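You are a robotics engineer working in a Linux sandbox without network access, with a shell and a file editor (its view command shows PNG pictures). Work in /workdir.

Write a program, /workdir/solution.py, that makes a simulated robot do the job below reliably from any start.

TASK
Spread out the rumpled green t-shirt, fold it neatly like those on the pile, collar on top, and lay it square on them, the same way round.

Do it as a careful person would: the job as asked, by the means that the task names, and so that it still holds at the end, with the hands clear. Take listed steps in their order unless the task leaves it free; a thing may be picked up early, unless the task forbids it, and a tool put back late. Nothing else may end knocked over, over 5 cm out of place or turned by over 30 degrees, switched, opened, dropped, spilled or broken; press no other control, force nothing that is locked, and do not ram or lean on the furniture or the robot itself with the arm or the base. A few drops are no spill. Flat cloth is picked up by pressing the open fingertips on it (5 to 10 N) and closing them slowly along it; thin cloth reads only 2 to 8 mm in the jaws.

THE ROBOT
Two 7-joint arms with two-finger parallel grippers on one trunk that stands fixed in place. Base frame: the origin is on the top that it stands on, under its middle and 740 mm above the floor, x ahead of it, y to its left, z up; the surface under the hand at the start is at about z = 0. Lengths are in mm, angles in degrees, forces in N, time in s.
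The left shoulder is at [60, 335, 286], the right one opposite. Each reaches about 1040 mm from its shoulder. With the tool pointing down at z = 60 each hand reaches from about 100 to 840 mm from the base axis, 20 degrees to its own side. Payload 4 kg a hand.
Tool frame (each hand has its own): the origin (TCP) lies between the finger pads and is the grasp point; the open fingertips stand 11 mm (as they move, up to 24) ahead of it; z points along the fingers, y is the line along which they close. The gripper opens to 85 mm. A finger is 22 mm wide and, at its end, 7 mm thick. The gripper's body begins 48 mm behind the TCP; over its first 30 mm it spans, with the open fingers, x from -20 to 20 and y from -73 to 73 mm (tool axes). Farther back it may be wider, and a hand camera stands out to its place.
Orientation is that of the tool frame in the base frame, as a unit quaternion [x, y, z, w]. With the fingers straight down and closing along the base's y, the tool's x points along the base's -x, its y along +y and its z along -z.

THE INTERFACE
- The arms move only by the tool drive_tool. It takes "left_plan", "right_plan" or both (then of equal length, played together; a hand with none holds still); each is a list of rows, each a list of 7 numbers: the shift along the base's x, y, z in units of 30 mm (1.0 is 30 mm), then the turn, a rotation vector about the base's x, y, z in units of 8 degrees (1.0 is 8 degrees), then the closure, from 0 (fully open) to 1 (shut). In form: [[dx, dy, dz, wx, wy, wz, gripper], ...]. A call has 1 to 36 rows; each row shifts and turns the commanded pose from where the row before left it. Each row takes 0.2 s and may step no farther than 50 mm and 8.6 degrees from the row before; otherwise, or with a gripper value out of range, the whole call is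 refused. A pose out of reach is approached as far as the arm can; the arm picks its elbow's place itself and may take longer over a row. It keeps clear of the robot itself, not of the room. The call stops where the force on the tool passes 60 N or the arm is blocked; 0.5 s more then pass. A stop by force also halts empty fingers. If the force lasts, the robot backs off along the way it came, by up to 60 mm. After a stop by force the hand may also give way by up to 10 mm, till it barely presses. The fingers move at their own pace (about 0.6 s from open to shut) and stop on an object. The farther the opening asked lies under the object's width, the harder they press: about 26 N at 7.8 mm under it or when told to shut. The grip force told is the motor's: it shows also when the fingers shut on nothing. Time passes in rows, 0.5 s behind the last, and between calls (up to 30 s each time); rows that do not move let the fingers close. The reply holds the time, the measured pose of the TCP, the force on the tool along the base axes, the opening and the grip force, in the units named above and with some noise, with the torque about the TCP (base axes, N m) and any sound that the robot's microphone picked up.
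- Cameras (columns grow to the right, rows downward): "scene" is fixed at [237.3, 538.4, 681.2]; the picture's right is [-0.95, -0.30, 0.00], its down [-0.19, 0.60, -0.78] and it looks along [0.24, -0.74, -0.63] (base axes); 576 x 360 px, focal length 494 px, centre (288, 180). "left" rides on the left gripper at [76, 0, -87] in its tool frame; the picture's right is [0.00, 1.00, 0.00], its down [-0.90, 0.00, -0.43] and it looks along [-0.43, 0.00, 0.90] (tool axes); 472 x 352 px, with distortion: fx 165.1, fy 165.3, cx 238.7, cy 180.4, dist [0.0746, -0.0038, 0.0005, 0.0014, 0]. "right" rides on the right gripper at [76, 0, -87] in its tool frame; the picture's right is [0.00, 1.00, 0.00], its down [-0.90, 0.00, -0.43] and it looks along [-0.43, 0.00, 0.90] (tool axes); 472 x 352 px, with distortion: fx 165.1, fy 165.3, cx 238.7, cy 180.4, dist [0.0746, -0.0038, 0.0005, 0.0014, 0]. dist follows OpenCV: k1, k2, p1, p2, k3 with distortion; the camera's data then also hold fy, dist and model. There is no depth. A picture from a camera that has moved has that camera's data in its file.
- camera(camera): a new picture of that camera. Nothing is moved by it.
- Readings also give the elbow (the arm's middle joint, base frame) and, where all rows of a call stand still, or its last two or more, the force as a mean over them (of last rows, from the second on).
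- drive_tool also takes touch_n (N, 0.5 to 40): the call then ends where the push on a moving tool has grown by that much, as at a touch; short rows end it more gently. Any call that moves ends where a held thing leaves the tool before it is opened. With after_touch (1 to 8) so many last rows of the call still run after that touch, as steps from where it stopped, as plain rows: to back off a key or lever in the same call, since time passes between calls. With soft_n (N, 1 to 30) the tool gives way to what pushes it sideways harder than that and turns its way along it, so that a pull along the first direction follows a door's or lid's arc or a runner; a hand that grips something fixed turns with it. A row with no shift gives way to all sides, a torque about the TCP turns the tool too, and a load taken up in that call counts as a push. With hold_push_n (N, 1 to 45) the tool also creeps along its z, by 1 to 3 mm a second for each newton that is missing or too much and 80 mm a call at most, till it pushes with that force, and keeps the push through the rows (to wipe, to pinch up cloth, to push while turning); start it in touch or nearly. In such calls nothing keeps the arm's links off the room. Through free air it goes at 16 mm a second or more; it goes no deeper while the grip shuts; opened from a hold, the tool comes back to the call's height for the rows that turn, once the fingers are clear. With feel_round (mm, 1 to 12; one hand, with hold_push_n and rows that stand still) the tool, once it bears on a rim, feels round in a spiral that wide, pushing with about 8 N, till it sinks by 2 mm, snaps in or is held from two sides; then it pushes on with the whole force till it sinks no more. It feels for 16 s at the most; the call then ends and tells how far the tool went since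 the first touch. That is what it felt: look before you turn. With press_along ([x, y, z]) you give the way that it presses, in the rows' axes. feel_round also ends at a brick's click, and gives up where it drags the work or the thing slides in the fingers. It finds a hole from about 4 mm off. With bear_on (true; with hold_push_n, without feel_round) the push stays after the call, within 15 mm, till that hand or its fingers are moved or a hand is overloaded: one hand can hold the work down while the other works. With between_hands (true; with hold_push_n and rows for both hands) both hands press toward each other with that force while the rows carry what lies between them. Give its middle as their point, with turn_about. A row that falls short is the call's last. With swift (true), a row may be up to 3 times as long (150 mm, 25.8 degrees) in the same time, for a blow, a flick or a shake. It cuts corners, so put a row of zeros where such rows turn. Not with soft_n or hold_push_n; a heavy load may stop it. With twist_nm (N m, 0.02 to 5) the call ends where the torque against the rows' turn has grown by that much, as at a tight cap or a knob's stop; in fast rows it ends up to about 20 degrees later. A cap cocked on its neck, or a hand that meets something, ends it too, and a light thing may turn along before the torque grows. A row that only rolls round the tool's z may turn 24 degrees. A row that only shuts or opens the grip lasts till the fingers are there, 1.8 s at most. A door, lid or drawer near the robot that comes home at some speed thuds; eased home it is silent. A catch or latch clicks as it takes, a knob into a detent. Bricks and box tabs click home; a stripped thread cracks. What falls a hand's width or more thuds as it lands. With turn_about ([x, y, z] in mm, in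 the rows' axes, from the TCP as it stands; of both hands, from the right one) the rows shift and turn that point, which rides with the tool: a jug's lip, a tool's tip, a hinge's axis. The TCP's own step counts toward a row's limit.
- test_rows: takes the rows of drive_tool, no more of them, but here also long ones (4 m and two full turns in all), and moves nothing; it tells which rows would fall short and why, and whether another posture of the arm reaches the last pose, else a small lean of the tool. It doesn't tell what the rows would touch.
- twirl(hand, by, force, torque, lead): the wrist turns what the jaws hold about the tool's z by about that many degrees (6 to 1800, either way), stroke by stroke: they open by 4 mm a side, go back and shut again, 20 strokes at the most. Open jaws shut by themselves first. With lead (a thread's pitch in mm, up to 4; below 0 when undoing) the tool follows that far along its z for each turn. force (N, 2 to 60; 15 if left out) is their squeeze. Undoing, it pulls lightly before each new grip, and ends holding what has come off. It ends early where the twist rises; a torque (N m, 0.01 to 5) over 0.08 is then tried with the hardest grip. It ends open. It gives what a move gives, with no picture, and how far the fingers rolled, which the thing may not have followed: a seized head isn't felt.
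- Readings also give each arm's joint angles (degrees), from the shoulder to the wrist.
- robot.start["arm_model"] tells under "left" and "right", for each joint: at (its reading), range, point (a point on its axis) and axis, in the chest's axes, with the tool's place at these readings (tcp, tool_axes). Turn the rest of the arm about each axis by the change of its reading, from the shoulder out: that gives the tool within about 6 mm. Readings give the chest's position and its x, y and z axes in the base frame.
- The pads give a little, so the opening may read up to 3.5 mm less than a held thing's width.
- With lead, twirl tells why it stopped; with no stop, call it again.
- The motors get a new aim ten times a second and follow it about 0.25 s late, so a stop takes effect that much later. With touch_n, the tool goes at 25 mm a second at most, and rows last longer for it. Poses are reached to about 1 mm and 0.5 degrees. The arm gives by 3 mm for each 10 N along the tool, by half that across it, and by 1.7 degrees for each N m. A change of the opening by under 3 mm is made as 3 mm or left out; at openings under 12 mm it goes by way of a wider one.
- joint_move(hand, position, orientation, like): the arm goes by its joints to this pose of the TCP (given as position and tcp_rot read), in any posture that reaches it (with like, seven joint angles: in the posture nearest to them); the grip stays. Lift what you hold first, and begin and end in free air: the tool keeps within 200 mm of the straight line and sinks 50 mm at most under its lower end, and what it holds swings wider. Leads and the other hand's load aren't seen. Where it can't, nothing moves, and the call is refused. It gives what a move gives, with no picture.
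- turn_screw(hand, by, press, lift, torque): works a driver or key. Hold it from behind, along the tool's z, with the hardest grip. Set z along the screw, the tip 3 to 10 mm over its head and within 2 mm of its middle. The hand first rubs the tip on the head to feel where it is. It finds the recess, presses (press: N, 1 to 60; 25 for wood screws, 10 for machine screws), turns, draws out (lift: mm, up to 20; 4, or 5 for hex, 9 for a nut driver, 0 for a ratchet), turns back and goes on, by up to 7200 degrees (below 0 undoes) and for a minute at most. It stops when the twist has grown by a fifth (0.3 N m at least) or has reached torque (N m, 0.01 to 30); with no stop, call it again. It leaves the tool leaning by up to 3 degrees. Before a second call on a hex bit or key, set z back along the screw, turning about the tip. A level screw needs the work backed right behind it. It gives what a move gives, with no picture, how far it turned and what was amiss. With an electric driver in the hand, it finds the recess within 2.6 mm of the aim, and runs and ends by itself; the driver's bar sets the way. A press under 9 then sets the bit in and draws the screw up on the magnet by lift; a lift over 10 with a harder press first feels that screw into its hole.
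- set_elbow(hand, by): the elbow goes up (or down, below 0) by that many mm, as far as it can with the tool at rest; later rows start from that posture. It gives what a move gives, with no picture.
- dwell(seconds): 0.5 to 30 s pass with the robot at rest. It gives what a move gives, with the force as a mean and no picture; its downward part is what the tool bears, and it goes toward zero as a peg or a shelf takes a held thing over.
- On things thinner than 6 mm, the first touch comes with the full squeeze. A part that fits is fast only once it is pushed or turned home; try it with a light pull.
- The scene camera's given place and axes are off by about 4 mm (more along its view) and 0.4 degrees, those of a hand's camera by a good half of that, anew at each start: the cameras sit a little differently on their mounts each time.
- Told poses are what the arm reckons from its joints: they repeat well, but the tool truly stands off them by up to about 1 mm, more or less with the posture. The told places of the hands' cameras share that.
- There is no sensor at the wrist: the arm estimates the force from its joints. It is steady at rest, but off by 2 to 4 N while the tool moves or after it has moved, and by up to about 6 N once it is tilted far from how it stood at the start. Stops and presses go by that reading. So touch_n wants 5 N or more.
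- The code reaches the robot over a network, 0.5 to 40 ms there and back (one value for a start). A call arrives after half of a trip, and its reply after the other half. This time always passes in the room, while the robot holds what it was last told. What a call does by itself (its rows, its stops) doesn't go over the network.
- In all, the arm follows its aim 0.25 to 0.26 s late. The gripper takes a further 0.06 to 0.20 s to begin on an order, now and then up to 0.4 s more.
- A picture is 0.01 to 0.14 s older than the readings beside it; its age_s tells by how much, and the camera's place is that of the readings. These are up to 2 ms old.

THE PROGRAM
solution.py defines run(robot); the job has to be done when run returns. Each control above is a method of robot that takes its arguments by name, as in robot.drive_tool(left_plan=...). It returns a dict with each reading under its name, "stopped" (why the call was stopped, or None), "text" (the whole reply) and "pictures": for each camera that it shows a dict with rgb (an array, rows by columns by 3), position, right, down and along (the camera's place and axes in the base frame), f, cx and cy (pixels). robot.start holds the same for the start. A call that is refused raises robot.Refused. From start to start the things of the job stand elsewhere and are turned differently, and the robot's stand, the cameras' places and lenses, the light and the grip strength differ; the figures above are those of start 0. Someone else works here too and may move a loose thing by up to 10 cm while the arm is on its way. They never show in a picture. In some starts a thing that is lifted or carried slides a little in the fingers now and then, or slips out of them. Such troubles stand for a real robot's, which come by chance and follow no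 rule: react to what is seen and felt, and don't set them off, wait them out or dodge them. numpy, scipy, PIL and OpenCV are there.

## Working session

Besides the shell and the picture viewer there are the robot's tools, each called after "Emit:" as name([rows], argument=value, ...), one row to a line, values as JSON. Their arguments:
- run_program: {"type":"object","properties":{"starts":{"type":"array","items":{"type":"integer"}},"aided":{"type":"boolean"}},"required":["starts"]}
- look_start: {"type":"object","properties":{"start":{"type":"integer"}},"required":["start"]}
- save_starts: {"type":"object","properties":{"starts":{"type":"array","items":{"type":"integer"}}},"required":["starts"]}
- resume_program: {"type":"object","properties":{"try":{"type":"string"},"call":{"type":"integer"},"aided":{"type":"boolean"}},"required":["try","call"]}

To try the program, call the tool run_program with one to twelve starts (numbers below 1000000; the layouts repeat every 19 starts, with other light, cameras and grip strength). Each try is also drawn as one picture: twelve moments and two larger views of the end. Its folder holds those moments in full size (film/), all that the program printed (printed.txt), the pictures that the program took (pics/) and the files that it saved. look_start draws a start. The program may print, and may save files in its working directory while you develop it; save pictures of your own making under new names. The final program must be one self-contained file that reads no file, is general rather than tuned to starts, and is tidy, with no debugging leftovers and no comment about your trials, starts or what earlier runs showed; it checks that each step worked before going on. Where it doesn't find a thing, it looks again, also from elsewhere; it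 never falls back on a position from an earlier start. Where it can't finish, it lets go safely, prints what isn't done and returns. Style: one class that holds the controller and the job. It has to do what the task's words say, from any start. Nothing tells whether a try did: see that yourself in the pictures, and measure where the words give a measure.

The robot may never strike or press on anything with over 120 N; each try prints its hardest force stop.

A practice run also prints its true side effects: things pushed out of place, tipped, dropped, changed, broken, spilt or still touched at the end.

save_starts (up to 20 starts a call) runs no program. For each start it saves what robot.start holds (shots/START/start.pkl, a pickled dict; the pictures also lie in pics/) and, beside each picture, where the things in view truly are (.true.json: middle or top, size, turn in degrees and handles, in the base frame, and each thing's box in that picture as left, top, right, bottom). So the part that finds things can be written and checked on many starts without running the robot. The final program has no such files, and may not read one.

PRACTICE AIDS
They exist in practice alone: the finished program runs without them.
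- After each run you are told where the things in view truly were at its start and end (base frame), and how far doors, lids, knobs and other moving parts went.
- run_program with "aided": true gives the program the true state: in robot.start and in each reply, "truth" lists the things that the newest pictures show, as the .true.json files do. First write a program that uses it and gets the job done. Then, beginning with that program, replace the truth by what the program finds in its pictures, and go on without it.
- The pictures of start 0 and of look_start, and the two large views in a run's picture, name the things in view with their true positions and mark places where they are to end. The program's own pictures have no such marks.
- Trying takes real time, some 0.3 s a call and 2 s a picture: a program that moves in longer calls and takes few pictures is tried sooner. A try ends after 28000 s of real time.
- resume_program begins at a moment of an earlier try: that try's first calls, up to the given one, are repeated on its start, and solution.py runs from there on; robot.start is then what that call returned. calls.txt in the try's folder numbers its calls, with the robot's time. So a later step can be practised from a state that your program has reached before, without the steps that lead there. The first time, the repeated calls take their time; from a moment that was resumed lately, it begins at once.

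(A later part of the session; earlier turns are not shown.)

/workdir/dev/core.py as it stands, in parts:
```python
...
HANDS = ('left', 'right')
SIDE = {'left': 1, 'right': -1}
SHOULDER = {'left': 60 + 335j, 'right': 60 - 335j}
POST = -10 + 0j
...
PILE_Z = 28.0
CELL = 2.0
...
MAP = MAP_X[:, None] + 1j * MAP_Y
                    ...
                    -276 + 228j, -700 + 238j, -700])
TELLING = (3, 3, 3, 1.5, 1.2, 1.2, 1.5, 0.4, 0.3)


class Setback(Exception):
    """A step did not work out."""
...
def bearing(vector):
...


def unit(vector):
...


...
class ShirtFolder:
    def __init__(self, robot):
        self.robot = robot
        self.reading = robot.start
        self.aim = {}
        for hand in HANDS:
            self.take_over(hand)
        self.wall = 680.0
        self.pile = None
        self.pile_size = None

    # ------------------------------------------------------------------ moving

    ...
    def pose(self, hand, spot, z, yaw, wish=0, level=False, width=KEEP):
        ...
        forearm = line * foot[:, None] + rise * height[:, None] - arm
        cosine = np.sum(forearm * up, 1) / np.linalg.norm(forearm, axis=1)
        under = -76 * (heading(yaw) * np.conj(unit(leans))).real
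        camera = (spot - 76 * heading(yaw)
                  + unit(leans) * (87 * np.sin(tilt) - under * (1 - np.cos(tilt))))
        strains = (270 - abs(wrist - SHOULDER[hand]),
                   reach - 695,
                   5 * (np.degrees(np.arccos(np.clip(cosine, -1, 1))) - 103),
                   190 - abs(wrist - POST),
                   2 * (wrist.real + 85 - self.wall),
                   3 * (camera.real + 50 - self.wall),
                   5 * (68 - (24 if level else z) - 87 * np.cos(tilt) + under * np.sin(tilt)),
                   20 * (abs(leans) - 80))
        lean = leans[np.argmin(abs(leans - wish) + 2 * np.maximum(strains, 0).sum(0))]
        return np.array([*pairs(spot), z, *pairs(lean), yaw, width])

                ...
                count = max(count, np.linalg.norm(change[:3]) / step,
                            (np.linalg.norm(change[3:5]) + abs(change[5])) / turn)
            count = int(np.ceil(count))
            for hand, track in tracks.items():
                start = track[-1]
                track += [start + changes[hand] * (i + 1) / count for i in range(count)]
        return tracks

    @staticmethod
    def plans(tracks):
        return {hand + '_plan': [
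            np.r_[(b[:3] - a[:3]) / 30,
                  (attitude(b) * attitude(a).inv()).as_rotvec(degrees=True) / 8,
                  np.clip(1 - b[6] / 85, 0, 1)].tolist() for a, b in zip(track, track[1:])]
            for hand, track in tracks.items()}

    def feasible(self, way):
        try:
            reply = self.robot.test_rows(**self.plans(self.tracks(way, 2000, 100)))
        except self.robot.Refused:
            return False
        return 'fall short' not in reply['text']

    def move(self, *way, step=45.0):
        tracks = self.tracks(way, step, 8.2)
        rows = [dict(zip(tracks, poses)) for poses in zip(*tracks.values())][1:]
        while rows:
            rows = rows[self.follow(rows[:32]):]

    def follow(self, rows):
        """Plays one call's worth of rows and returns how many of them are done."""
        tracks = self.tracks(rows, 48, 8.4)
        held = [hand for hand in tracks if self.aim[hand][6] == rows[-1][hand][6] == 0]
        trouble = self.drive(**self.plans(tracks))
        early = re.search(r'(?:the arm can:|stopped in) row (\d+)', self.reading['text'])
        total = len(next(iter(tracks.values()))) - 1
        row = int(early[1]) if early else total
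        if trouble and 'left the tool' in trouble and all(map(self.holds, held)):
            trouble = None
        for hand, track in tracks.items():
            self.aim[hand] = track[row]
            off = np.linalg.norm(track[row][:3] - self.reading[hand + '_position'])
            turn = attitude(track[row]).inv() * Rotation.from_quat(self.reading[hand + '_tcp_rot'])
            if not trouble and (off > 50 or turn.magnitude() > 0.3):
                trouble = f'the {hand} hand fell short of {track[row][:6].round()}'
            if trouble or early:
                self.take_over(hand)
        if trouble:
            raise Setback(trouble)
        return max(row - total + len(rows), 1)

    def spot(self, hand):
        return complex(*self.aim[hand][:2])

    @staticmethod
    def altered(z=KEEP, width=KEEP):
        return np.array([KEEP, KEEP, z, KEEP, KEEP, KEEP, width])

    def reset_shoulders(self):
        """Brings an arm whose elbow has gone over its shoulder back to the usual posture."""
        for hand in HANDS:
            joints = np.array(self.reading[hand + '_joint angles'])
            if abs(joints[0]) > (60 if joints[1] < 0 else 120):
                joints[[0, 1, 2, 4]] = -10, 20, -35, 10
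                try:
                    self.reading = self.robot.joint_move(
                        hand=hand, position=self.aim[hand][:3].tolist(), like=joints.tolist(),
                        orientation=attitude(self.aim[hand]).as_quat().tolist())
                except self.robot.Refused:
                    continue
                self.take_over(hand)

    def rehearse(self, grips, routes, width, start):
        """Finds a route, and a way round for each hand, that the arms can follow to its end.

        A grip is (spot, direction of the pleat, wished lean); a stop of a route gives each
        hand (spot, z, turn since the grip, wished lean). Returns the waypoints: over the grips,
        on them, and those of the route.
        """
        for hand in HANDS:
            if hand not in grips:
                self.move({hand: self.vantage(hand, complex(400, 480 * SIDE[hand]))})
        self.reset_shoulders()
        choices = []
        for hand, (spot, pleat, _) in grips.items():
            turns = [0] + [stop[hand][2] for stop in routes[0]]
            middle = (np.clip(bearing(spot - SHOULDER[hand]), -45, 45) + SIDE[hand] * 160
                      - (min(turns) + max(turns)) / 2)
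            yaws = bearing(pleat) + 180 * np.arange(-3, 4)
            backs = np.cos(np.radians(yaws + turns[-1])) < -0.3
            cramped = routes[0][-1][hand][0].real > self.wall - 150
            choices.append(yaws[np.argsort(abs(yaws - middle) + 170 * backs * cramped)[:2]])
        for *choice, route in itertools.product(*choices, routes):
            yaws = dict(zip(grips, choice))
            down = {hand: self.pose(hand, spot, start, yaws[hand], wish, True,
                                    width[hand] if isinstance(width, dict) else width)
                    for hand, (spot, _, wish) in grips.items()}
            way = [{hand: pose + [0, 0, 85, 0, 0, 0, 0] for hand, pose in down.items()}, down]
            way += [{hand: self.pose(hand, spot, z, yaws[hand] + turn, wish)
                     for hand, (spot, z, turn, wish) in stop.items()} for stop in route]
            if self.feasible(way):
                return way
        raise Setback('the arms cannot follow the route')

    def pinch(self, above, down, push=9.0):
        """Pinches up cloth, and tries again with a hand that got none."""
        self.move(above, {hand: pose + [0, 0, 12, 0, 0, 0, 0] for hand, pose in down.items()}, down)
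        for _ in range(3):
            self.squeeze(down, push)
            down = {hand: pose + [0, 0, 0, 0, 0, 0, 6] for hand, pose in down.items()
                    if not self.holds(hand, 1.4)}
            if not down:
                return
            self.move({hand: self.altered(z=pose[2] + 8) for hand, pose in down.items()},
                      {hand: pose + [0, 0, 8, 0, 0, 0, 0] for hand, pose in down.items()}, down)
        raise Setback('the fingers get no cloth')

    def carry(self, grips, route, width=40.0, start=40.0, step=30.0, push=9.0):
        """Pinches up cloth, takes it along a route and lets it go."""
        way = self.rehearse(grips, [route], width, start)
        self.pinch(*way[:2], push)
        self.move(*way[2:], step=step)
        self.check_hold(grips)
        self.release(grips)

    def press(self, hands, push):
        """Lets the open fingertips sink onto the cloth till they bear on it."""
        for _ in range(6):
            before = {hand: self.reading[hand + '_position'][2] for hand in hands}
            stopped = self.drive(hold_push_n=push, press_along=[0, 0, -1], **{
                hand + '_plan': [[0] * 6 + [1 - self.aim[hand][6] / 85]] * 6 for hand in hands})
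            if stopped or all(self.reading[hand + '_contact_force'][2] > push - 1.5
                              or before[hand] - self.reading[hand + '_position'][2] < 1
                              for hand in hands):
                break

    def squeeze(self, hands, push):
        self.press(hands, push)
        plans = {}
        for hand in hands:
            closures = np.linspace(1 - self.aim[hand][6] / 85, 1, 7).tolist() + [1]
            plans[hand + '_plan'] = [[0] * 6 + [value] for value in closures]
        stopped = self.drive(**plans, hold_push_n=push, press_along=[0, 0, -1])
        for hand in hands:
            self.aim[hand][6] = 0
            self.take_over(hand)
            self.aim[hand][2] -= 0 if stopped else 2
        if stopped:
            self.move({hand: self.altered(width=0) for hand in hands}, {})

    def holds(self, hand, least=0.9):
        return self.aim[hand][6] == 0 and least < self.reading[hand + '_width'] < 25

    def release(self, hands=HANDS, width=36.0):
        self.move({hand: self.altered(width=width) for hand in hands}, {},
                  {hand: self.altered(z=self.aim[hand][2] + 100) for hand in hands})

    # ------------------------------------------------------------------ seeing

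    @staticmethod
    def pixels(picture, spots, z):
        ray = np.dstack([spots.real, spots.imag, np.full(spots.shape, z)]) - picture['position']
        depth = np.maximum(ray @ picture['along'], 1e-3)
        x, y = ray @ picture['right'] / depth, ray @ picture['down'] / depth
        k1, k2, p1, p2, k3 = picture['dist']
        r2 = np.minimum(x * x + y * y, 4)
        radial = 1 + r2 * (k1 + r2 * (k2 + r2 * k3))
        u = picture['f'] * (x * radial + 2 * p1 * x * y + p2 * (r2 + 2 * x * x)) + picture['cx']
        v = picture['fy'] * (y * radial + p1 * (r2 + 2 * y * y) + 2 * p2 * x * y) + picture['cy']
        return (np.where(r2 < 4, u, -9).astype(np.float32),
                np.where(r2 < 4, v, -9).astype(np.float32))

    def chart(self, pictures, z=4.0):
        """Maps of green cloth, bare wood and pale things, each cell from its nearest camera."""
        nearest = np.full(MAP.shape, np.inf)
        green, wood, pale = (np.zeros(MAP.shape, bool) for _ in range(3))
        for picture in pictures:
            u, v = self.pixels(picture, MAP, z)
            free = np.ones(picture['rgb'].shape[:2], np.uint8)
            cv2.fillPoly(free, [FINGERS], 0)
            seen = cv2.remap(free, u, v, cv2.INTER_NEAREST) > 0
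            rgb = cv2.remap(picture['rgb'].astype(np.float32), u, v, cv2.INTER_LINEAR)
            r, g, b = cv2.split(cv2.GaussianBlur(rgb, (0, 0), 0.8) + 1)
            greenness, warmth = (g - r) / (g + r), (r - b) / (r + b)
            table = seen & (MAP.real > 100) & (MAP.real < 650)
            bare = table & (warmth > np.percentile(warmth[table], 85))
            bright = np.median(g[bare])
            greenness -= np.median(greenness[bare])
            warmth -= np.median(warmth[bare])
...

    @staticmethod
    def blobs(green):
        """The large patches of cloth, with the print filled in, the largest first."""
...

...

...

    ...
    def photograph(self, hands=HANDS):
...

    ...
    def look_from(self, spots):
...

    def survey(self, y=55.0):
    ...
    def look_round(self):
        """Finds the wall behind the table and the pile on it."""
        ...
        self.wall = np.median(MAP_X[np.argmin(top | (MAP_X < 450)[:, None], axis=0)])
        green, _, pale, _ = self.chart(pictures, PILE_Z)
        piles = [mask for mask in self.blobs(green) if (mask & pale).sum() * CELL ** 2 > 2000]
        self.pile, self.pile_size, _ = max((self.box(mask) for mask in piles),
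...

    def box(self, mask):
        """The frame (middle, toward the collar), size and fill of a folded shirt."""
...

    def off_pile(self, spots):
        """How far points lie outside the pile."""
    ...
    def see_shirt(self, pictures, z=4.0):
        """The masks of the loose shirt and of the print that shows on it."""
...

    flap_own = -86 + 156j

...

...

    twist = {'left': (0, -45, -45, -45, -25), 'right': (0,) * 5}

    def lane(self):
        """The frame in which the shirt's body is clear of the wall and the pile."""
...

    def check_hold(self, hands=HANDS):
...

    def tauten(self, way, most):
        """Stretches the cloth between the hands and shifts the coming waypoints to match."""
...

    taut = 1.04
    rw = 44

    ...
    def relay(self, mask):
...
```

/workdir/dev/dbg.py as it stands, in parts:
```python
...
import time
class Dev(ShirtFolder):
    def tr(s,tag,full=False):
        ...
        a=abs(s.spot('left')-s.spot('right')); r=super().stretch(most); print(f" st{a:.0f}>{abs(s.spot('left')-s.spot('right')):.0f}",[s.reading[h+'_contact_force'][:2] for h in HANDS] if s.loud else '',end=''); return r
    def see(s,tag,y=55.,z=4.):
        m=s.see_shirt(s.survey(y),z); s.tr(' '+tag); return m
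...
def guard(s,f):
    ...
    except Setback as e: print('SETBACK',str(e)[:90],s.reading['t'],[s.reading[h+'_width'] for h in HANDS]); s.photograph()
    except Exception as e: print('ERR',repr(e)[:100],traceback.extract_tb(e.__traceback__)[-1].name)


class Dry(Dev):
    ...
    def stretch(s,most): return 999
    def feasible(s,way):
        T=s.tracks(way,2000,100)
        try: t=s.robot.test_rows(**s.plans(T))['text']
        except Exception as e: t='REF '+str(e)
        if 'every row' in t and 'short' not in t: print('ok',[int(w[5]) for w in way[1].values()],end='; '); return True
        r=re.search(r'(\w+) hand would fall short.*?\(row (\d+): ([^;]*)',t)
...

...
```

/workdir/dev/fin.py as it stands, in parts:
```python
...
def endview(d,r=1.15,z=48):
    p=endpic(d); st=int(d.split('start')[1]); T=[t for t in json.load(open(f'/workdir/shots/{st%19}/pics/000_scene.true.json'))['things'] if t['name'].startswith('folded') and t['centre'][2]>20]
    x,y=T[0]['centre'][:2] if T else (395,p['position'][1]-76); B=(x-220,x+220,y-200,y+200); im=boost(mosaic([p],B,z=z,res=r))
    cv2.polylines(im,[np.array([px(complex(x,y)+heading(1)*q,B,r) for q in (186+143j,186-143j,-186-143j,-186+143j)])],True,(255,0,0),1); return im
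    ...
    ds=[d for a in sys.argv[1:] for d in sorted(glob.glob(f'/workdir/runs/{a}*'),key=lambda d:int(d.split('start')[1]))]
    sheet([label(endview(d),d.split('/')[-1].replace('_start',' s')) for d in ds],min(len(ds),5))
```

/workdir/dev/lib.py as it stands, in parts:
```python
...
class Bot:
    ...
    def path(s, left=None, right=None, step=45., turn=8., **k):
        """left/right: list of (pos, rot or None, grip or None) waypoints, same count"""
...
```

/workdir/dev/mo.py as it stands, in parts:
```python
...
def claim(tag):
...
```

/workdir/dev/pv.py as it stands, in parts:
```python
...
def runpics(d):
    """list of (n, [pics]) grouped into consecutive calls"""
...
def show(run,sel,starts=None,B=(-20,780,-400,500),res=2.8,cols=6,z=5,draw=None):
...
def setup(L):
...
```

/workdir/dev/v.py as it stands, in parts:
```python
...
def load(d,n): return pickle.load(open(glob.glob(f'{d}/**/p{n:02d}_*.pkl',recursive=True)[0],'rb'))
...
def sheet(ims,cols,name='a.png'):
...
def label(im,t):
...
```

```bash
cd /workdir/dev && python - <<'E'
s=open('core.py').read()
# --- other arm's shoulder as a strain
s=s.replace("""                   190 - abs(wrist - POST),
""","""                   190 - abs(wrist - POST),
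                   205 - abs(wrist - np.conj(SHOULDER[hand])),
""")
# --- pile finding
a=s.index("        green, _, pale, _ = self.chart(pictures, PILE_Z)\n        piles"); b=s.index("    def box(self")
s=s[:a]+'''        self.find_pile(pictures)
        return pictures[2:]

    def find_pile(self, pictures):
        """Of the patches that show a print, the pile is the one most like a squat rectangle."""
        green, _, pale, _ = self.chart(pictures, PILE_Z)
        boxes = [self.box(mask) for mask in self.blobs(green)
                 if (mask & pale).sum() * CELL ** 2 > 2000]
        boxes = [box for box in boxes if box[2] > 0.85 and box[1].real < 1.6 * box[1].imag]
        if not boxes:
            raise Setback('the pile is not in view')
        self.pile, self.pile_size, _ = max(boxes, key=lambda box: box[2])

'''+s[b:]
a=s.index("    def tauten("); b=s.index("    taut = 1.04")
s=s[:a]+s[b:]
s=s.replace("(0, -45, -45, -45, -25)","(0, -36, -36, -36, -25)").replace("flap_own = -86 + 156j","flap_own = -82 + 165j")
a=s.index("    @staticmethod\n    def imprint")
s=s[:a]+'''    @staticmethod
    def imprint(pale):
        """The frame of a shirt that lies face up, from the picture and the lettering on it."""
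        labels, count = ndimage.label(ndimage.binary_closing(pale, iterations=2))
        areas = np.bincount(labels.ravel())[1:] * CELL ** 2
        if not count or areas.max() < 2500:
            return None
        picture = MAP[ndimage.binary_fill_holes(labels == areas.argmax() + 1)].mean()
        letters = MAP[pale & (labels != areas.argmax() + 1) & (abs(MAP - picture) < 140)]
        if len(letters) < 40:
            return None
        up = unit(picture - letters.mean())
        axis = up * unit(np.sqrt(-np.mean(((letters - letters.mean()) / up) ** 2)))
        return picture + axis * (((letters.mean() - picture) / axis).real - LETTERING), axis

    @staticmethod
    def extent(mask, frame, side, lengths):
        """How far the cloth reaches out to one side at these places along the frame."""
        own = (MAP[mask] - frame[0]) / frame[1]
        return np.array([(side * own.imag[abs(own.real - length) < 5]).max(initial=0)
                         for length in lengths])

    def straightened(self, mask, frame):
        """The frame turned about the print to run down the middle of the body."""
        left, right = (np.median(self.extent(mask, frame, side, (-480, -520, -560)))
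                       for side in (1, -1))
        middle = (left - right) / 2
        if max(left, right) > 190:
            middle -= np.sign(middle) * max(2 * BODY - left - right, 0) / 2
        picture = frame[0] + frame[1] * PICTURE
        axis = frame[1] * unit(complex(520 + PICTURE, -middle))
        return picture - axis * PICTURE, axis

    def state(self, mask, frame, side):
        """How one side of the shirt lies."""
        body = self.extent(mask, frame, side, np.arange(-560, -340, 20))
        sleeve = self.extent(mask, frame, side, np.arange(-300, -100, 10))
        if body.min() > 175 and body.max() < 275 and sleeve.min() > 140:
            return 'open' if sleeve.max() > 315 else 'sleeve in'
        whole = np.r_[body, sleeve]
        return 'folded' if whole.min() > 105 and whole.max() < 175 else 'untidy'

    def swing_out(self, mask, frame, side, width=32):
        """Takes a sleeve that lies along the body by its outer edge and turns it outward."""
        origin, axis = frame
        hand = 'left' if side > 0 else 'right'

        def at(own):
            return origin + axis * complex(own.real, side * own.imag)

        own = (MAP[mask] - origin) / axis
        band = own[(own.real < -190) & (own.real > -262)]
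        outer = band[side * band.imag > (side * band.imag).max() - 8]
        grip = complex(np.clip(outer.real.mean(), -250, -205),
                       (side * outer.imag).max() + 5 - width / 2)
        pivot = -82 + 160j
        radius = abs(grip - pivot)
        goal = pivot + (radius + 3) * unit(-172 + 335j - pivot)
        turn = side * bearing((goal - pivot) / (grip - pivot))
        stops = ((grip + 4 + 10j, 65, 0),
                 (pivot + (radius - 8) * unit(grip + goal - 2 * pivot), 70, 0.5), (goal, 40, 1))
        way = self.rehearse({hand: (at(grip), at(grip) - at(pivot), 0)},
                            [[{hand: (at(spot), z, turn * part, 0)} for spot, z, part in stops]],
                            width, 36)
        self.pinch(*way[:2], 8)
        self.move(*way[2:], step=25)
        self.release([hand])

    # ----------------------------------------------------------------- folding

    widths = (131, 125)
    rise = 228
    extra = 18

    def fold_under(self, mask, frame, side):
        """Lifts one side by its crease, so that it hangs, and lays it back under the body."""
        origin, axis = frame
        far, near = ('left', 'right') if side > 0 else ('right', 'left')
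        cells = (MAP[mask] - origin) / axis
        top = cells.real[abs(side * cells.imag - self.widths[0] - 16) < 4].max()
        hem = cells.real[abs(side * cells.imag - self.widths[1]) < 20].min()
        own = {far: complex(min(top - 16, -62, self.wall - 60 - origin.real), side * self.widths[0]),
               near: complex(max(hem + 35, 125 - origin.real), side * self.widths[1])}
        pull = {far: 0.033 * (own[far] - own[near]), near: 0.033 * (own[near] - own[far])}
        wishes = {far: -10 * axis, near: 10 * axis}

        def at(inward, z, out, taut, lean):
            return {hand: (origin + axis * (own[hand] + taut * pull[hand] - 1j * side * inward),
                           z, 0, wishes[hand] + 1j * (side * out + SIDE[hand] * lean))
                    for hand in HANDS}

        stops = ((10, 60, 0, 0.2), (self.rise - 25, 26 + self.rise, 0, 1), (35, 76, 15, 1),
                 (-self.extra, 38, 25, 1))
        way = self.rehearse({hand: (origin + axis * own[hand], axis, wishes[hand]) for hand in HANDS},
                            [[at(*stop, lean) for stop in stops] for lean in (0, 15, 30)], 40, 33)
        self.pinch(*way[:2])
        self.move(*way[2:4], {}, {}, *way[4:], step=30)
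        self.check_hold()
        self.release()

    across = 85
    sw = 55

    def stack(self):
        """Lifts the strip by its middle and lays it on the pile, the lower half under."""
        pictures = self.look_from({'left': complex(425, self.lane()[0].imag + 80),
                                   'right': complex(425, self.pile[0].imag)})
        self.find_pile(pictures)
        mask, pale = self.see_shirt(pictures, 10.0)
        frame = self.imprint(pale)
        if not frame:
            raise Setback('the print does not show')
        centre, toward = self.pile
        size = self.pile_size.real + 12
        lengths = np.arange(-480, -100, 10)
        middles = (self.extent(mask, frame, 1, lengths) - self.extent(mask, frame, -1, lengths)) / 2
        slope, offset = np.polyfit(lengths, middles, 1)
        fold = frame[0] + frame[1] * complex(-size, offset - slope * size)
        axis = frame[1] * unit(complex(1, slope))
        turn, high = bearing(toward / axis), PILE_Z + size + 60
        far = centre + toward * (size / 2 + 14)
        stops = ((fold + axis * 70, 120, 0), (fold + axis * 210, 310, 0),
                 (complex(far.real, fold.imag), high, 0), (far, high, 0),
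                 (far - toward * 10, high - 30, 0), (centre + toward * 6, PILE_Z + 32 + size / 2, 0.7),
                 (centre - toward * (size / 2 - 16), PILE_Z + 48, 1))
        leans = {'left': 25j, 'right': -8j}
        grips = {hand: (fold + 1j * axis * side * self.across, 1j * axis, leans[hand])
                 for hand, side in SIDE.items()}
        routes = [[{hand: (spot + 1j * toward * side * (self.across + 4), z, turn,
                           leans[hand] + back * part * (side > 0))
                    for hand, side in SIDE.items()} for spot, z, part in stops]
                  for back in (0, 15, 30, 42)]
        way = self.rehearse(grips, routes, self.sw, 36)
        self.pinch(*way[:2])
        self.move(*way[2:6], {}, {}, {}, {}, step=35)
        self.check_hold()
        self.move(*way[6:], step=30)
        self.check_hold()
        self.release(width=30)

    def inspect(self):
        """Whether the shirt lies on the pile within its edges, the print the right way up."""
        pictures = self.look_from({'left': complex(425, self.lane()[0].imag + 80),
                                   'right': complex(425, self.pile[0].imag)})
        green, _, pale, _ = self.chart(pictures, PILE_Z + 20)
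        patches = self.blobs(green)
        if len(patches) != 1:
            return False
        frame = self.imprint(patches[0] & pale)
        if not frame:
            return False
        collar = (frame[0] - self.pile[0]) / self.pile[1] - self.pile_size.real / 2
        return (self.off_pile(MAP[patches[0]]).max() < 28 and abs(collar) < 35
                and abs(bearing(frame[1] / self.pile[1])) < 10)

    # --------------------------------------------------------------------- job

    def let_go(self):
        """Puts down what the hands hold and lifts them clear."""
        holding = [hand for hand in HANDS if self.aim[hand][6] == 0]
        try:
            if holding:
                self.move({hand: self.altered(z=min(self.aim[hand][2], 110)) for hand in holding})
        except Setback:
            pass
        self.release()

    def job(self):
        pictures = self.look_round()
        swings = 0
        for _ in range(12):
            try:
                mask, pale = self.see_shirt(pictures or self.survey(self.lane()[0].imag + 10))
                pictures = None
                frame = self.imprint(pale)
                frame = frame and self.straightened(mask, frame)
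                states = {side: self.state(mask, frame, side) if frame else 'untidy'
                          for side in (1, -1)}
                self.note(states, frame)
                tucked = [side for side in states if states[side] == 'sleeve in']
                unfolded = [side for side in states if states[side] != 'folded']
                if 'untidy' in states.values():
                    swings = 0
                    self.relay(mask)
                elif tucked and swings < 3:
                    swings += 1
                    self.swing_out(mask, frame, tucked[0])
                elif unfolded:
                    self.fold_under(mask, frame, unfolded[0])
                else:
                    self.stack()
                    return self.inspect()
            except Setback as setback:
                self.complain(setback)
                self.let_go()
        return False

    def note(self, states, frame):
        pass

    def complain(self, setback):
        print(setback)


def run(robot):
    folder = ShirtFolder(robot)
    try:
        done = folder.job()
    except Setback as setback:
        print(setback)
        done = False
    print('The shirt lies folded on the pile.' if done else
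          'Not done: the shirt does not lie neatly on the pile.')
'''
a=s.index("    def carry("); b=s.index("    def press(")
s=s[:a]+s[b:]
s=s.replace("TELLING = (3, 3, 3, 1.5, 1.2, 1.2, 1.5, 0.4, 0.3)\n","TELLING = (3, 3, 3, 1.5, 1.2, 1.2, 1.5, 0.4, 0.3)\nBODY, PICTURE, LETTERING = 235, -221, -305\n")
open('core.py','w').write(s)
E
cat > t.py <<'E'
from pv import *
for st in (1,2,3,4,5,7,12,16,18):
    L=runpics(f'/workdir/runs/031_start{st}'); s=setup(L); out=[]
    for i in range(1,7):
        if i>=len(L) or len(L[i][1])<2: continue
        try: m,p=s.see_shirt(L[i][1])
        except Setback: continue
        f=s.imprint(p)
        if not f: out.append('-'); continue
        g=s.straightened(m,f); out.append(f'{bearing(g[1]/f[1]):.0f}'+''.join(s.state(m,g,k)[0] for k in (1,-1)))
    print(st,np.round(s.pile[0]),np.round(s.pile_size),out)
E
python t.py
python - <<'E'
s=open('/workdir/dev/dbg.py').read()
s=s.replace("    def see(s,tag","""    stop_on_trouble=True
    def note(s,states,frame):
        s.tr(' '+''.join(v[0] for v in states.values()))
        if frame: print(f'f{frame[0]:.0f} {bearing(frame[1]):.0f}',end='')
        s.nn=getattr(s,'nn',0)+1
        if s.stop_on_trouble and s.nn>1 and 'untidy' in states.values(): raise Quit('untidy')
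    def complain(s,e):
        print(' SB:',str(e)[:90],s.reading['t'],[s.reading[h+'_width'] for h in HANDS],end='')
        if s.stop_on_trouble: s.photograph(); raise Quit('')
    def see(s,tag""").replace("class Dev(","class Quit(Exception): pass\nclass Dev(").replace("    except Exception as e: print('ERR'","    except Quit as e: print(' QUIT',e)\n    except Exception as e: print('ERR'")
open('/workdir/dev/dbg.py','w').write(s)
E
```

```text
1 (391-491j) (356+280j) ['-', '-1so', '1oo', '-4uo', '-3ff']
2 (395-495j) (356+280j) ['-', '1so', '2oo', '1fo', '-0ff']
3 (340-538j) (359+279j) ['-', '-1so', '1oo', '-5fo', '-0ff']
4 (391-394j) (354+282j) ['-', '3so', '4oo', '-', '-']
5 (391-542j) (359+281j) ['-', '1so', '-1oo', '-0oo', '-4fo', '-2ff']
7 (392-494j) (357+281j) ['-', '1so', '2oo', '2oo', '-1fo', '-2ff']
12 (390-493j) (357+280j) ['-', '2so', '4oo', '4oo', '2fo', '-0ff']
16 (342-440j) (359+282j) ['-', '-1so', '2oo', '-']
18 (390-544j) (354+276j) ['-', '1so', '3oo', '-']
```

```bash
cd /workdir/dev && python - <<'E'
s=open('core.py').read()
a=s.index("        if body.min() > 175 and"); b=s.index("    def swing_out")
s=s[:a]+'''        if side in self.folded:
            whole = np.r_[body, sleeve]
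            return 'folded' if whole.min() > 90 and whole.max() < 200 else 'untidy'
        if body.min() < 170 or body.max() > 285 or sleeve.min() < 130:
            return 'untidy'
        return 'open' if sleeve.max() > 315 else 'sleeve in'

'''+s[b:]
s=s.replace("        self.pile_size = None\n","        self.pile_size = None\n        self.folded = set()\n")
s=s.replace("""        self.pinch(*way[:2])
        self.move(*way[2:4], {}, {}, *way[4:], step=30)""","""        self.pinch(*way[:2])
        self.folded.add(side)
        self.move(*way[2:4], {}, {}, *way[4:], step=30)""")
s=s.replace("""                    swings = 0
                    self.relay""","""                    swings, self.folded = 0, set()
                    self.relay""")
a=s.index("        grips = {hand: (fold + 1j * axis * side * self.across"); b=s.index("        self.pinch(*way[:2])\n        self.move(*way[2:6]")
s=s[:a]+'''        for across in (self.across, 100, 115):
            grips = {hand: (fold + 1j * axis * side * across, 1j * axis, leans[hand])
                     for hand, side in SIDE.items()}
            routes = [[{hand: (spot + 1j * toward * side * (across + 4), z, turn,
                               leans[hand] + back * part * (side > 0))
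                        for hand, side in SIDE.items()} for spot, z, part in stops]
                      for back in (0, 15, 30, 42)]
            try:
                way = self.rehearse(grips, routes, self.sw, 36)
                break
            except Setback:
                if across == 115:
                    raise
'''+s[b:]
open('core.py','w').write(s)
s=open('dbg.py').read()
s=s.replace("    def see(s,tag","""    def feasible(s,way):
        r=super().feasible(way)
        if not r: print('x',end='')
        return r
    def see(s,tag""")
open('dbg.py','w').write(s)
E
cat > ../solution.py <<'E'
import sys; sys.path.insert(0,'/workdir/dev')
from dbg import *
def run(robot):
    v=claim('l'); s=Dev(robot); print('v',v,end=' ')
    s.widths=[(131,125),(123,121)][v%2]; s.across=[85,72][v//2%2]; s.extra=[18,8,28][v//4]
    def job():
        r=s.job(); s.tr(f' end{int(r)}',True)
    guard(s,job)
E
cp ../solution.py exp_l.py
```

```text
(no output)
```

Emit:
run_program(starts=[190,191,192,193,194,195,198,199,200,203,206,208], aided=true)

```text
start 190: the program ran to its end; ended at 149 s after 71 calls; force stops 0; side effects: none; picture: runs/036_start190/film.png
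truly, at the start (base frame, mm): green t-shirt middle [368.0, 57.0, 9.0], its own corners (two of the hem, then the upper outer ends) [[257.0, -39.0, 10.0], [419.0, -54.0, 38.0], [339.0, -225.0, 1.0], [268.0, 67.0, 7.0]], the middle of its top edge [598.0, 60.0, 2.0], 39% lying open; folded green t-shirt middle [345.0, -491.0, 29.0], turned -89.0 degrees; folded green t-shirt middle [363.0, -498.0, 9.0], turned -91.0 degrees
truly, at the end (base frame, mm): green t-shirt middle [317.0, -499.0, 52.0], its own corners (two of the hem, then the upper outer ends) [[440.0, -421.0, 46.0], [420.0, -601.0, 41.0], [435.0, -526.0, 48.0], [402.0, -473.0, 47.0]], the middle of its top edge [508.0, -459.0, 41.0], 31% lying open; folded green t-shirt middle [345.0, -491.0, 29.0], turned -89.0 degrees; folded green t-shirt middle [363.0, -498.0, 9.0], turned -91.0 degrees
v 1  uu t5 o0.39 z62| xxxxxxxxxx p 3.2 7.6 st287>467  so t44 o0.8 z41| f691-0j -1 p 3.5 oo t65 o0.86 z40| f691+6j -0 p 5.7 6.5 fo t92 o0.66 z42| f668-4j -2 p 8.1 7.6 ff t117 o0.49 z49| f668-18j -2 p 6.5 6.8 end0 t149 o0.31 z83| [[471, -338], [151, -382], [161, -630], [479, -655]]

start 191: the program ran to its end; ended at 156 s after 73 calls; force stops 0; side effects: none; picture: runs/036_start191/film.png
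truly, at the start (base frame, mm): green t-shirt middle [357.0, -19.0, 9.0], its own corners (two of the hem, then the upper outer ends) [[294.0, -151.0, 10.0], [449.0, -99.0, 38.0], [445.0, -288.0, 1.0], [262.0, -50.0, 7.0]], the middle of its top edge [566.0, 78.0, 2.0], 39% lying open; folded green t-shirt middle [395.0, -491.0, 29.0], turned -89.0 degrees
truly, at the end (base frame, mm): green t-shirt middle [371.0, -495.0, 54.0], its own corners (two of the hem, then the upper outer ends) [[483.0, -449.0, 45.0], [465.0, -589.0, 41.0], [479.0, -520.0, 46.0], [467.0, -471.0, 51.0]], the middle of its top edge [558.0, -481.0, 41.0], 31% lying open
v 4  uu t6 o0.39 z62| xxxxxxxxxx p 5.5 6.2 st279>463  so t47 o0.85 z32| f742-0j 1 p 3.9 oo t70 o0.91 z32| f743-1j 1 p 6.2 6.2 fo t95 o0.71 z36| f736-0j -0 p 5.5 3.1 ff t121 o0.51 z38| f727-5j 1 p 5.5 7.4 end1 t156 o0.31 z81| [[518, -324], [211, -372], [212, -628], [535, -637]]

start 192: the program ran to its end; ended at 161 s after 72 calls; force stops 0; side effects: none; picture: runs/036_start192/film.png
truly, at the start (base frame, mm): green t-shirt middle [388.0, 4.0, 9.0], its own corners (two of the hem, then the upper outer ends) [[342.0, -135.0, 10.0], [489.0, -65.0, 38.0], [507.0, -253.0, 1.0], [298.0, -38.0, 7.0]], the middle of its top edge [585.0, 124.0, 2.0], 39% lying open; folded green t-shirt middle [395.0, -491.0, 29.0], turned -89.0 degrees; folded green t-shirt middle [413.0, -498.0, 9.0], turned -91.0 degrees
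truly, at the end (base frame, mm): green t-shirt middle [369.0, -494.0, 54.0], its own corners (two of the hem, then the upper outer ends) [[472.0, -455.0, 71.0], [485.0, -552.0, 53.0], [472.0, -490.0, 54.0], [459.0, -479.0, 45.0]], the middle of its top edge [558.0, -481.0, 41.0], 29% lying open; folded green t-shirt middle [395.0, -491.0, 29.0], turned -89.0 degrees; folded green t-shirt middle [413.0, -498.0, 9.0], turned -91.0 degrees
v 2  uu t6 o0.39 z62| xxxxxxxxxx p 3.2 8.4 st274>465  so t47 o0.84 z29| f743+6j 1 p 4.8 oo t71 o0.91 z29| f743+13j 1 p 7.6 6.8 fo t97 o0.73 z38| f730+28j 1 p 6.8 3.2 ff t123 o0.52 z38| f721+0j -0 p 8.4 6.4 end1 t161 o0.29 z84| [[519, -360], [208, -362], [216, -633], [547, -627]]

start 193: the program ran to its end; ended at 164 s after 73 calls; force stops 0; side effects: none; picture: runs/036_start193/film.png
truly, at the start (base frame, mm): green t-shirt middle [306.0, -22.0, 9.0], its own corners (two of the hem, then the upper outer ends) [[229.0, -146.0, 10.0], [388.0, -112.0, 38.0], [363.0, -299.0, 1.0], [209.0, -42.0, 7.0]], the middle of its top edge [525.0, 50.0, 2.0], 39% lying open; folded green t-shirt middle [345.0, -541.0, 29.0], turned -89.0 degrees; folded green t-shirt middle [363.0, -548.0, 9.0], turned -91.0 degrees
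truly, at the end (base frame, mm): green t-shirt middle [323.0, -542.0, 51.0], its own corners (two of the hem, then the upper outer ends) [[448.0, -475.0, 45.0], [441.0, -626.0, 42.0], [458.0, -579.0, 40.0], [404.0, -516.0, 54.0]], the middle of its top edge [512.0, -504.0, 41.0], 32% lying open; folded green t-shirt middle [345.0, -541.0, 29.0], turned -89.0 degrees; folded green t-shirt middle [363.0, -548.0, 9.0], turned -91.0 degrees
v 0  uu t11 o0.39 z63| xxxxxxxxxx p 7.2 6.0 st269>464  so t55 o0.82 z38| f693-6j -1 p 4.3 oo t78 o0.89 z37| f701-0j -2 p 6.0 6.5 fo t106 o0.67 z41| f673-29j -8 p 6.5 6.5 ff t132 o0.51 z45| f678-23j -5 p 7.7 6.5 end0 t164 o0.32 z78| [[475, -379], [160, -411], [164, -672], [501, -678]]

start 194: the program ran to its end; ended at 161 s after 72 calls; force stops 0; side effects: none; picture: runs/036_start194/film.png
truly, at the start (base frame, mm): green t-shirt middle [353.0, 100.0, 9.0], its own corners (two of the hem, then the upper outer ends) [[284.0, -29.0, 10.0], [441.0, 16.0, 38.0], [427.0, -173.0, 1.0], [257.0, 73.0, 7.0]], the middle of its top edge [567.0, 186.0, 2.0], 39% lying open; folded green t-shirt middle [395.0, -391.0, 29.0], turned -89.0 degrees
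truly, at the end (base frame, mm): green t-shirt middle [375.0, -397.0, 54.0], its own corners (two of the hem, then the upper outer ends) [[464.0, -364.0, 42.0], [479.0, -443.0, 43.0], [502.0, -387.0, 42.0], [435.0, -398.0, 58.0]], the middle of its top edge [567.0, -380.0, 52.0], 28% lying open; folded green t-shirt middle [395.0, -391.0, 29.0], turned -89.0 degrees; folded green t-shirt middle [413.0, -398.0, 9.0], turned -91.0 degrees
v 11  uu t10 o0.39 z62| xxxxxxxxxx p 5.3 5.3 st272>466  [rjoint 6  31.0 8.0 ) [rjoint 6  21.0 5.0 ) ss t56 o0.84 z55| f740+35j 1 p 4.7 oo t78 o0.9 z54| f745+43j 0 p 6.8 5.3 fo t104 o0.7 z47| f722+44j -2 p 5.9 6.5 ff t130 o0.5 z42| f724+23j -2 p 5.9 4.3 end1 t160 o0.28 z85| [[224, -263], [218, -519], [548, -548], [537, -285]]

start 195: the program ran to its end; ended at 157 s after 73 calls; force stops 0; side effects: none; picture: runs/036_start195/film.png
truly, at the start (base frame, mm): green t-shirt middle [390.0, -33.0, 9.0], its own corners (two of the hem, then the upper outer ends) [[303.0, -150.0, 10.0], [465.0, -130.0, 38.0], [423.0, -314.0, 1.0], [291.0, -45.0, 7.0]], the middle of its top edge [615.0, 19.0, 2.0], 39% lying open; folded green t-shirt middle [395.0, -541.0, 29.0], turned -89.0 degrees; folded green t-shirt middle [413.0, -548.0, 9.0], turned -91.0 degrees
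truly, at the end (base frame, mm): green t-shirt middle [371.0, -546.0, 56.0], its own corners (two of the hem, then the upper outer ends) [[482.0, -524.0, 51.0], [486.0, -602.0, 44.0], [486.0, -534.0, 51.0], [469.0, -557.0, 40.0]], the middle of its top edge [545.0, -528.0, 41.0], 27% lying open; folded green t-shirt middle [395.0, -541.0, 29.0], turned -89.0 degrees; folded green t-shirt middle [413.0, -548.0, 9.0], turned -91.0 degrees
v 7  uu t6 o0.39 z63| xxxxxxxxxx p 6.7 7.6 st285>464  so t48 o0.83 z33| f756+24j 1 p 2.3 oo t68 o0.91 z24| f761+50j 2 p 6.1 3.6 fo t94 o0.68 z53| f734+28j -1 p 6.7 7.1 ff t121 o0.48 z56| f736+41j 2 p 5.2 6.3 end1 t156 o0.27 z85| [[509, -404], [217, -426], [216, -675], [543, -672]]

start 198: the program ran to its end; ended at 148 s after 70 calls; force stops 0; side effects: none; picture: runs/036_start198/film.png
truly, at the start (base frame, mm): green t-shirt middle [356.0, 41.0, 9.0], its own corners (two of the hem, then the upper outer ends) [[294.0, -92.0, 10.0], [449.0, -38.0, 38.0], [446.0, -227.0, 1.0], [261.0, 9.0, 7.0]], the middle of its top edge [564.0, 140.0, 2.0], 39% lying open; folded green t-shirt middle [395.0, -491.0, 29.0], turned -89.0 degrees; folded green t-shirt middle [413.0, -498.0, 9.0], turned -91.0 degrees
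truly, at the end (base frame, mm): green t-shirt middle [376.0, -510.0, 51.0], its own corners (two of the hem, then the upper outer ends) [[491.0, -426.0, 48.0], [471.0, -633.0, 32.0], [541.0, -626.0, 39.0], [439.0, -504.0, 64.0]], the middle of its top edge [543.0, -461.0, 65.0], 31% lying open; folded green t-shirt middle [395.0, -491.0, 29.0], turned -89.0 degrees; folded green t-shirt middle [413.0, -498.0, 9.0], turned -91.0 degrees
v 6  uu t6 o0.39 z63| xxxxxxxxxx p 2.8 4.0 st276>463  so t42 o0.83 z37| f735-3j 0 p 4.0 oo t62 o0.9 z35| f735-2j -0 p 6.0 7.2 fo t89 o0.7 z30| f727+13j 0 p 3.2 3.2 ff t110 o0.5 z28| f718-0j 0 p 6.4 8.0 end0 t148 o0.31 z86| [[528, -358], [206, -369], [213, -608], [517, -699]]

start 199: the program ran to its end; ended at 151 s after 65 calls; force stops 0; side effects: none; picture: runs/036_start199/film.png
truly, at the start (base frame, mm): green t-shirt middle [406.0, 117.0, 9.0], its own corners (two of the hem, then the upper outer ends) [[323.0, -4.0, 10.0], [484.0, 23.0, 38.0], [450.0, -163.0, 1.0], [307.0, 101.0, 7.0]], the middle of its top edge [628.0, 178.0, 2.0], 39% lying open; folded green t-shirt middle [395.0, -391.0, 29.0], turned -89.0 degrees
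truly, at the end (base frame, mm): green t-shirt middle [377.0, -394.0, 54.0], its own corners (two of the hem, then the upper outer ends) [[487.0, -357.0, 48.0], [495.0, -477.0, 50.0], [490.0, -407.0, 48.0], [459.0, -392.0, 53.0]], the middle of its top edge [565.0, -377.0, 41.0], 30% lying open; folded green t-shirt middle [395.0, -391.0, 29.0], turned -89.0 degrees; folded green t-shirt middle [413.0, -398.0, 9.0], turned -91.0 degrees
v 5  uu t5 o0.39 z62|  p 6.3 3.1 st279>464  [rjoint 6  22.0 6.0 ) [rjoint 6  20.0 5.0 ) [rjoint 6  18.0 5.0 ) so t50 o0.84 z53| f745+44j 0 p 2.8 oo t69 o0.91 z53| f745+46j 1 p 2.1 6.3 fo t95 o0.69 z48| f724+50j 1 p 6.3 3.1 ff t122 o0.49 z40| f723+42j 1 p 7.7 6.6 end1 t151 o0.3 z80| [[555, -259], [211, -273], [223, -524], [537, -542]]

start 200: the program ran to its end; ended at 154 s after 73 calls; force stops 0; side effects: none; picture: runs/036_start200/film.png
truly, at the start (base frame, mm): green t-shirt middle [402.0, 8.0, 9.0], its own corners (two of the hem, then the upper outer ends) [[371.0, -136.0, 10.0], [510.0, -50.0, 38.0], [548.0, -235.0, 1.0], [317.0, -44.0, 7.0]], the middle of its top edge [585.0, 148.0, 2.0], 39% lying open
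truly, at the end (base frame, mm): green t-shirt middle [370.0, -495.0, 53.0], its own corners (two of the hem, then the upper outer ends) [[482.0, -417.0, 50.0], [488.0, -583.0, 47.0], [483.0, -514.0, 48.0], [473.0, -450.0, 51.0]], the middle of its top edge [562.0, -495.0, 41.0], 32% lying open; folded green t-shirt middle [395.0, -491.0, 29.0], turned -89.0 degrees; folded green t-shirt middle [413.0, -498.0, 9.0], turned -91.0 degrees
v 8  uu t6 o0.39 z62| xxxxxxxxxx p 2.8 6.0 st282>463  so t49 o0.86 z34| f734+4j 0 p 2.4 oo t68 o0.92 z34| f734+3j 0 p 5.2 2.4 fo t96 o0.72 z35| f733+47j 1 p 3.6 5.6 ff t122 o0.53 z33| f721+8j -0 p 4.4 5.6 end0 t154 o0.32 z81| [[539, -351], [201, -361], [221, -632], [548, -639]]

start 203: the program ran to its end; ended at 153 s after 71 calls; force stops 0; side effects: none; picture: runs/036_start203/film.png
truly, at the start (base frame, mm): green t-shirt middle [342.0, 33.0, 9.0], its own corners (two of the hem, then the upper outer ends) [[320.0, -112.0, 10.0], [453.0, -18.0, 38.0], [504.0, -200.0, 1.0], [260.0, -25.0, 7.0]], the middle of its top edge [515.0, 185.0, 2.0], 39% lying open; folded green t-shirt middle [395.0, -491.0, 29.0], turned -89.0 degrees; folded green t-shirt middle [413.0, -498.0, 9.0], turned -91.0 degrees
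truly, at the end (base frame, mm): green t-shirt middle [375.0, -498.0, 53.0], its own corners (two of the hem, then the upper outer ends) [[503.0, -442.0, 47.0], [496.0, -560.0, 48.0], [457.0, -518.0, 53.0], [474.0, -492.0, 51.0]], the middle of its top edge [554.0, -497.0, 41.0], 30% lying open; folded green t-shirt middle [395.0, -491.0, 29.0], turned -89.0 degrees; folded green t-shirt middle [413.0, -498.0, 9.0], turned -91.0 degrees
v 10  uu t6 o0.39 z62| xxxxxxxxxx p 5.1 5.7 st276>465  so t49 o0.85 z31| f738-4j -1 p 2.7 oo t71 o0.91 z31| f738-1j -1 p 6.0 5.7 fo t95 o0.74 z30| f728+20j -1 p 3.6 4.8 ff t119 o0.54 z28| f710+0j -1 p 7.5 5.1 end1 t153 o0.3 z80| [[534, -350], [216, -362], [211, -632], [539, -637]]

start 206: the program ran to its end; ended at 119 s after 59 calls; force stops 0; side effects: none; picture: runs/036_start206/film.png
truly, at the start (base frame, mm): green t-shirt middle [395.0, 64.0, 9.0], its own corners (two of the hem, then the upper outer ends) [[312.0, -57.0, 10.0], [473.0, -30.0, 38.0], [439.0, -216.0, 1.0], [296.0, 48.0, 7.0]], the middle of its top edge [617.0, 126.0, 2.0], 39% lying open; folded green t-shirt middle [345.0, -441.0, 29.0], turned -89.0 degrees; folded green t-shirt middle [363.0, -448.0, 9.0], turned -91.0 degrees
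truly, at the end (base frame, mm): green t-shirt middle [442.0, -110.0, 8.0], its own corners (two of the hem, then the upper outer ends) [[95.0, 85.0, 2.0], [152.0, -304.0, 3.0], [577.0, -402.0, 1.0], [512.0, 229.0, 12.0]], the middle of its top edge [694.0, -81.0, 2.0], 73% lying open
v 3  uu t5 o0.39 z62| xxxxxxxxxx p 6.1 7.2 st280>465  ss t45 o0.8 z52| f694+4j 3 p 4.8 os t68 o0.87 z52| f694-3j 1 p 5.1 os t89 o0.82 z57| f729-55j 3 p 6.4 ou t119 o0.73 z34| f770-104j 4 QUIT untidy

start 208: the program ran to its end; ended at 171 s after 71 calls; force stops 0; side effects: none; picture: runs/036_start208/film.png
truly, at the start (base frame, mm): green t-shirt middle [426.0, -6.0, 9.0], its own corners (two of the hem, then the upper outer ends) [[315.0, -102.0, 10.0], [477.0, -117.0, 38.0], [397.0, -288.0, 1.0], [326.0, 4.0, 7.0]], the middle of its top edge [656.0, -3.0, 2.0], 39% lying open; folded green t-shirt middle [395.0, -541.0, 29.0], turned -89.0 degrees; folded green t-shirt middle [413.0, -548.0, 9.0], turned -91.0 degrees
truly, at the end (base frame, mm): green t-shirt middle [373.0, -557.0, 53.0], its own corners (two of the hem, then the upper outer ends) [[485.0, -518.0, 47.0], [501.0, -634.0, 42.0], [497.0, -575.0, 40.0], [457.0, -544.0, 52.0]], the middle of its top edge [542.0, -557.0, 52.0], 29% lying open; folded green t-shirt middle [395.0, -541.0, 29.0], turned -89.0 degrees; folded green t-shirt middle [413.0, -548.0, 9.0], turned -91.0 degrees
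v 9  uu t6 o0.39 z62|  RS9xxxxxxxxxx p 6.0 4.0 st281>465  so t53 o0.84 z41| f749+5j -1 p 4.8 oo t74 o0.9 z28| f750+11j -0 p 2.0 6.0 fo t101 o0.71 z31| f722-3j -4 p 2.4 5.6 ff t132 o0.53 z29| f723-20j -3 p 4.4 8.8 end1 t171 o0.29 z92| [[518, -414], [213, -426], [223, -685], [542, -694]]
```

```bash
cd /workdir/dev
python - <<'E'
s=open('fin.py').read()
s=s.replace("sheet([label(endview(d),d.split('/')[-1].replace('_start',' s')) for d in ds],min(len(ds),5))","sheet([label(endview(d),d.split('/')[-1].replace('_start',' s')+' '+open(d+'/printed.txt').read()[:4]) for d in ds],min(len(ds),6 if len(ds)>10 else 5))").replace("r=1.15","r=1.22")
s=s.replace("""json.load(open(f'/workdir/shots/{st%19}/pics/000_scene.true.json'))['things'] if t['name'].startswith('folded') and t['centre'][2]>20]
    x,y=T[0]['centre'][:2] if T else (395,p['position'][1]-76)""","""json.load(open(f'/workdir/shots/{st%19}/pics/000_scene.true.json'))['things'] if t['name'].startswith('folded') and t['centre'][2]>20]
    x,y=T[0]['centre'][:2] if T else (395,-491)""").replace("y-200,y+200","y-195,y+195")
open('fin.py','w').write(s)
E
python fin.py 036
```

```text
(no output)
```

View /workdir/dev/a.png

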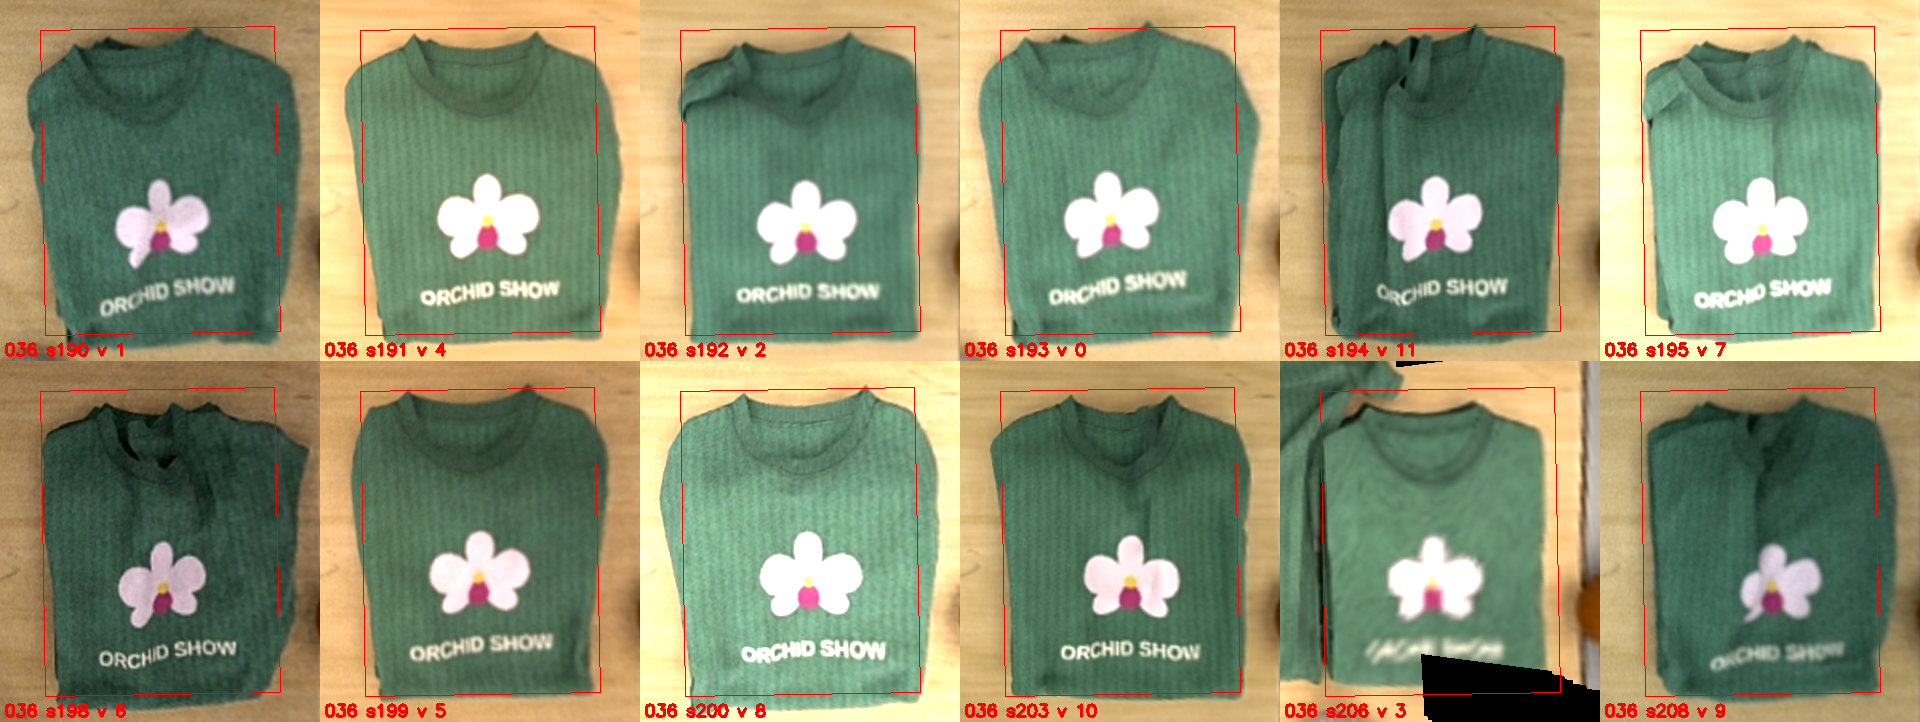

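```bash
cd /workdir/dev && ls ../runs/036_start191/film; tail -14 ../runs/036_start191/calls.txt | cut -c1-110; python -c "
from pv import *
show('036',[5],B=(20,780,-210,210),res=1.9,cols=8,starts=[190,191,192,194,198,199,200,203])"
```

```text
00_0s.png
01_11s.png
02_27s.png
03_42s.png
04_54s.png
05_70s.png
06_89s.png
07_101s.png
08_115s.png
09_129s.png
10_144s.png
11_156s.png
60 124.2 s camera
61 124.2 s camera
62 124.5 s test_rows
63 128.7 s drive_tool
64 130.4 s drive_tool
65 132.1 s drive_tool
66 135.8 s drive_tool
67 142.7 s drive_tool
68 143.6 s drive_tool
69 148.2 s drive_tool
70 151.7 s drive_tool
71 155.8 s drive_tool
72 155.8 s camera
73 155.8 s camera
```

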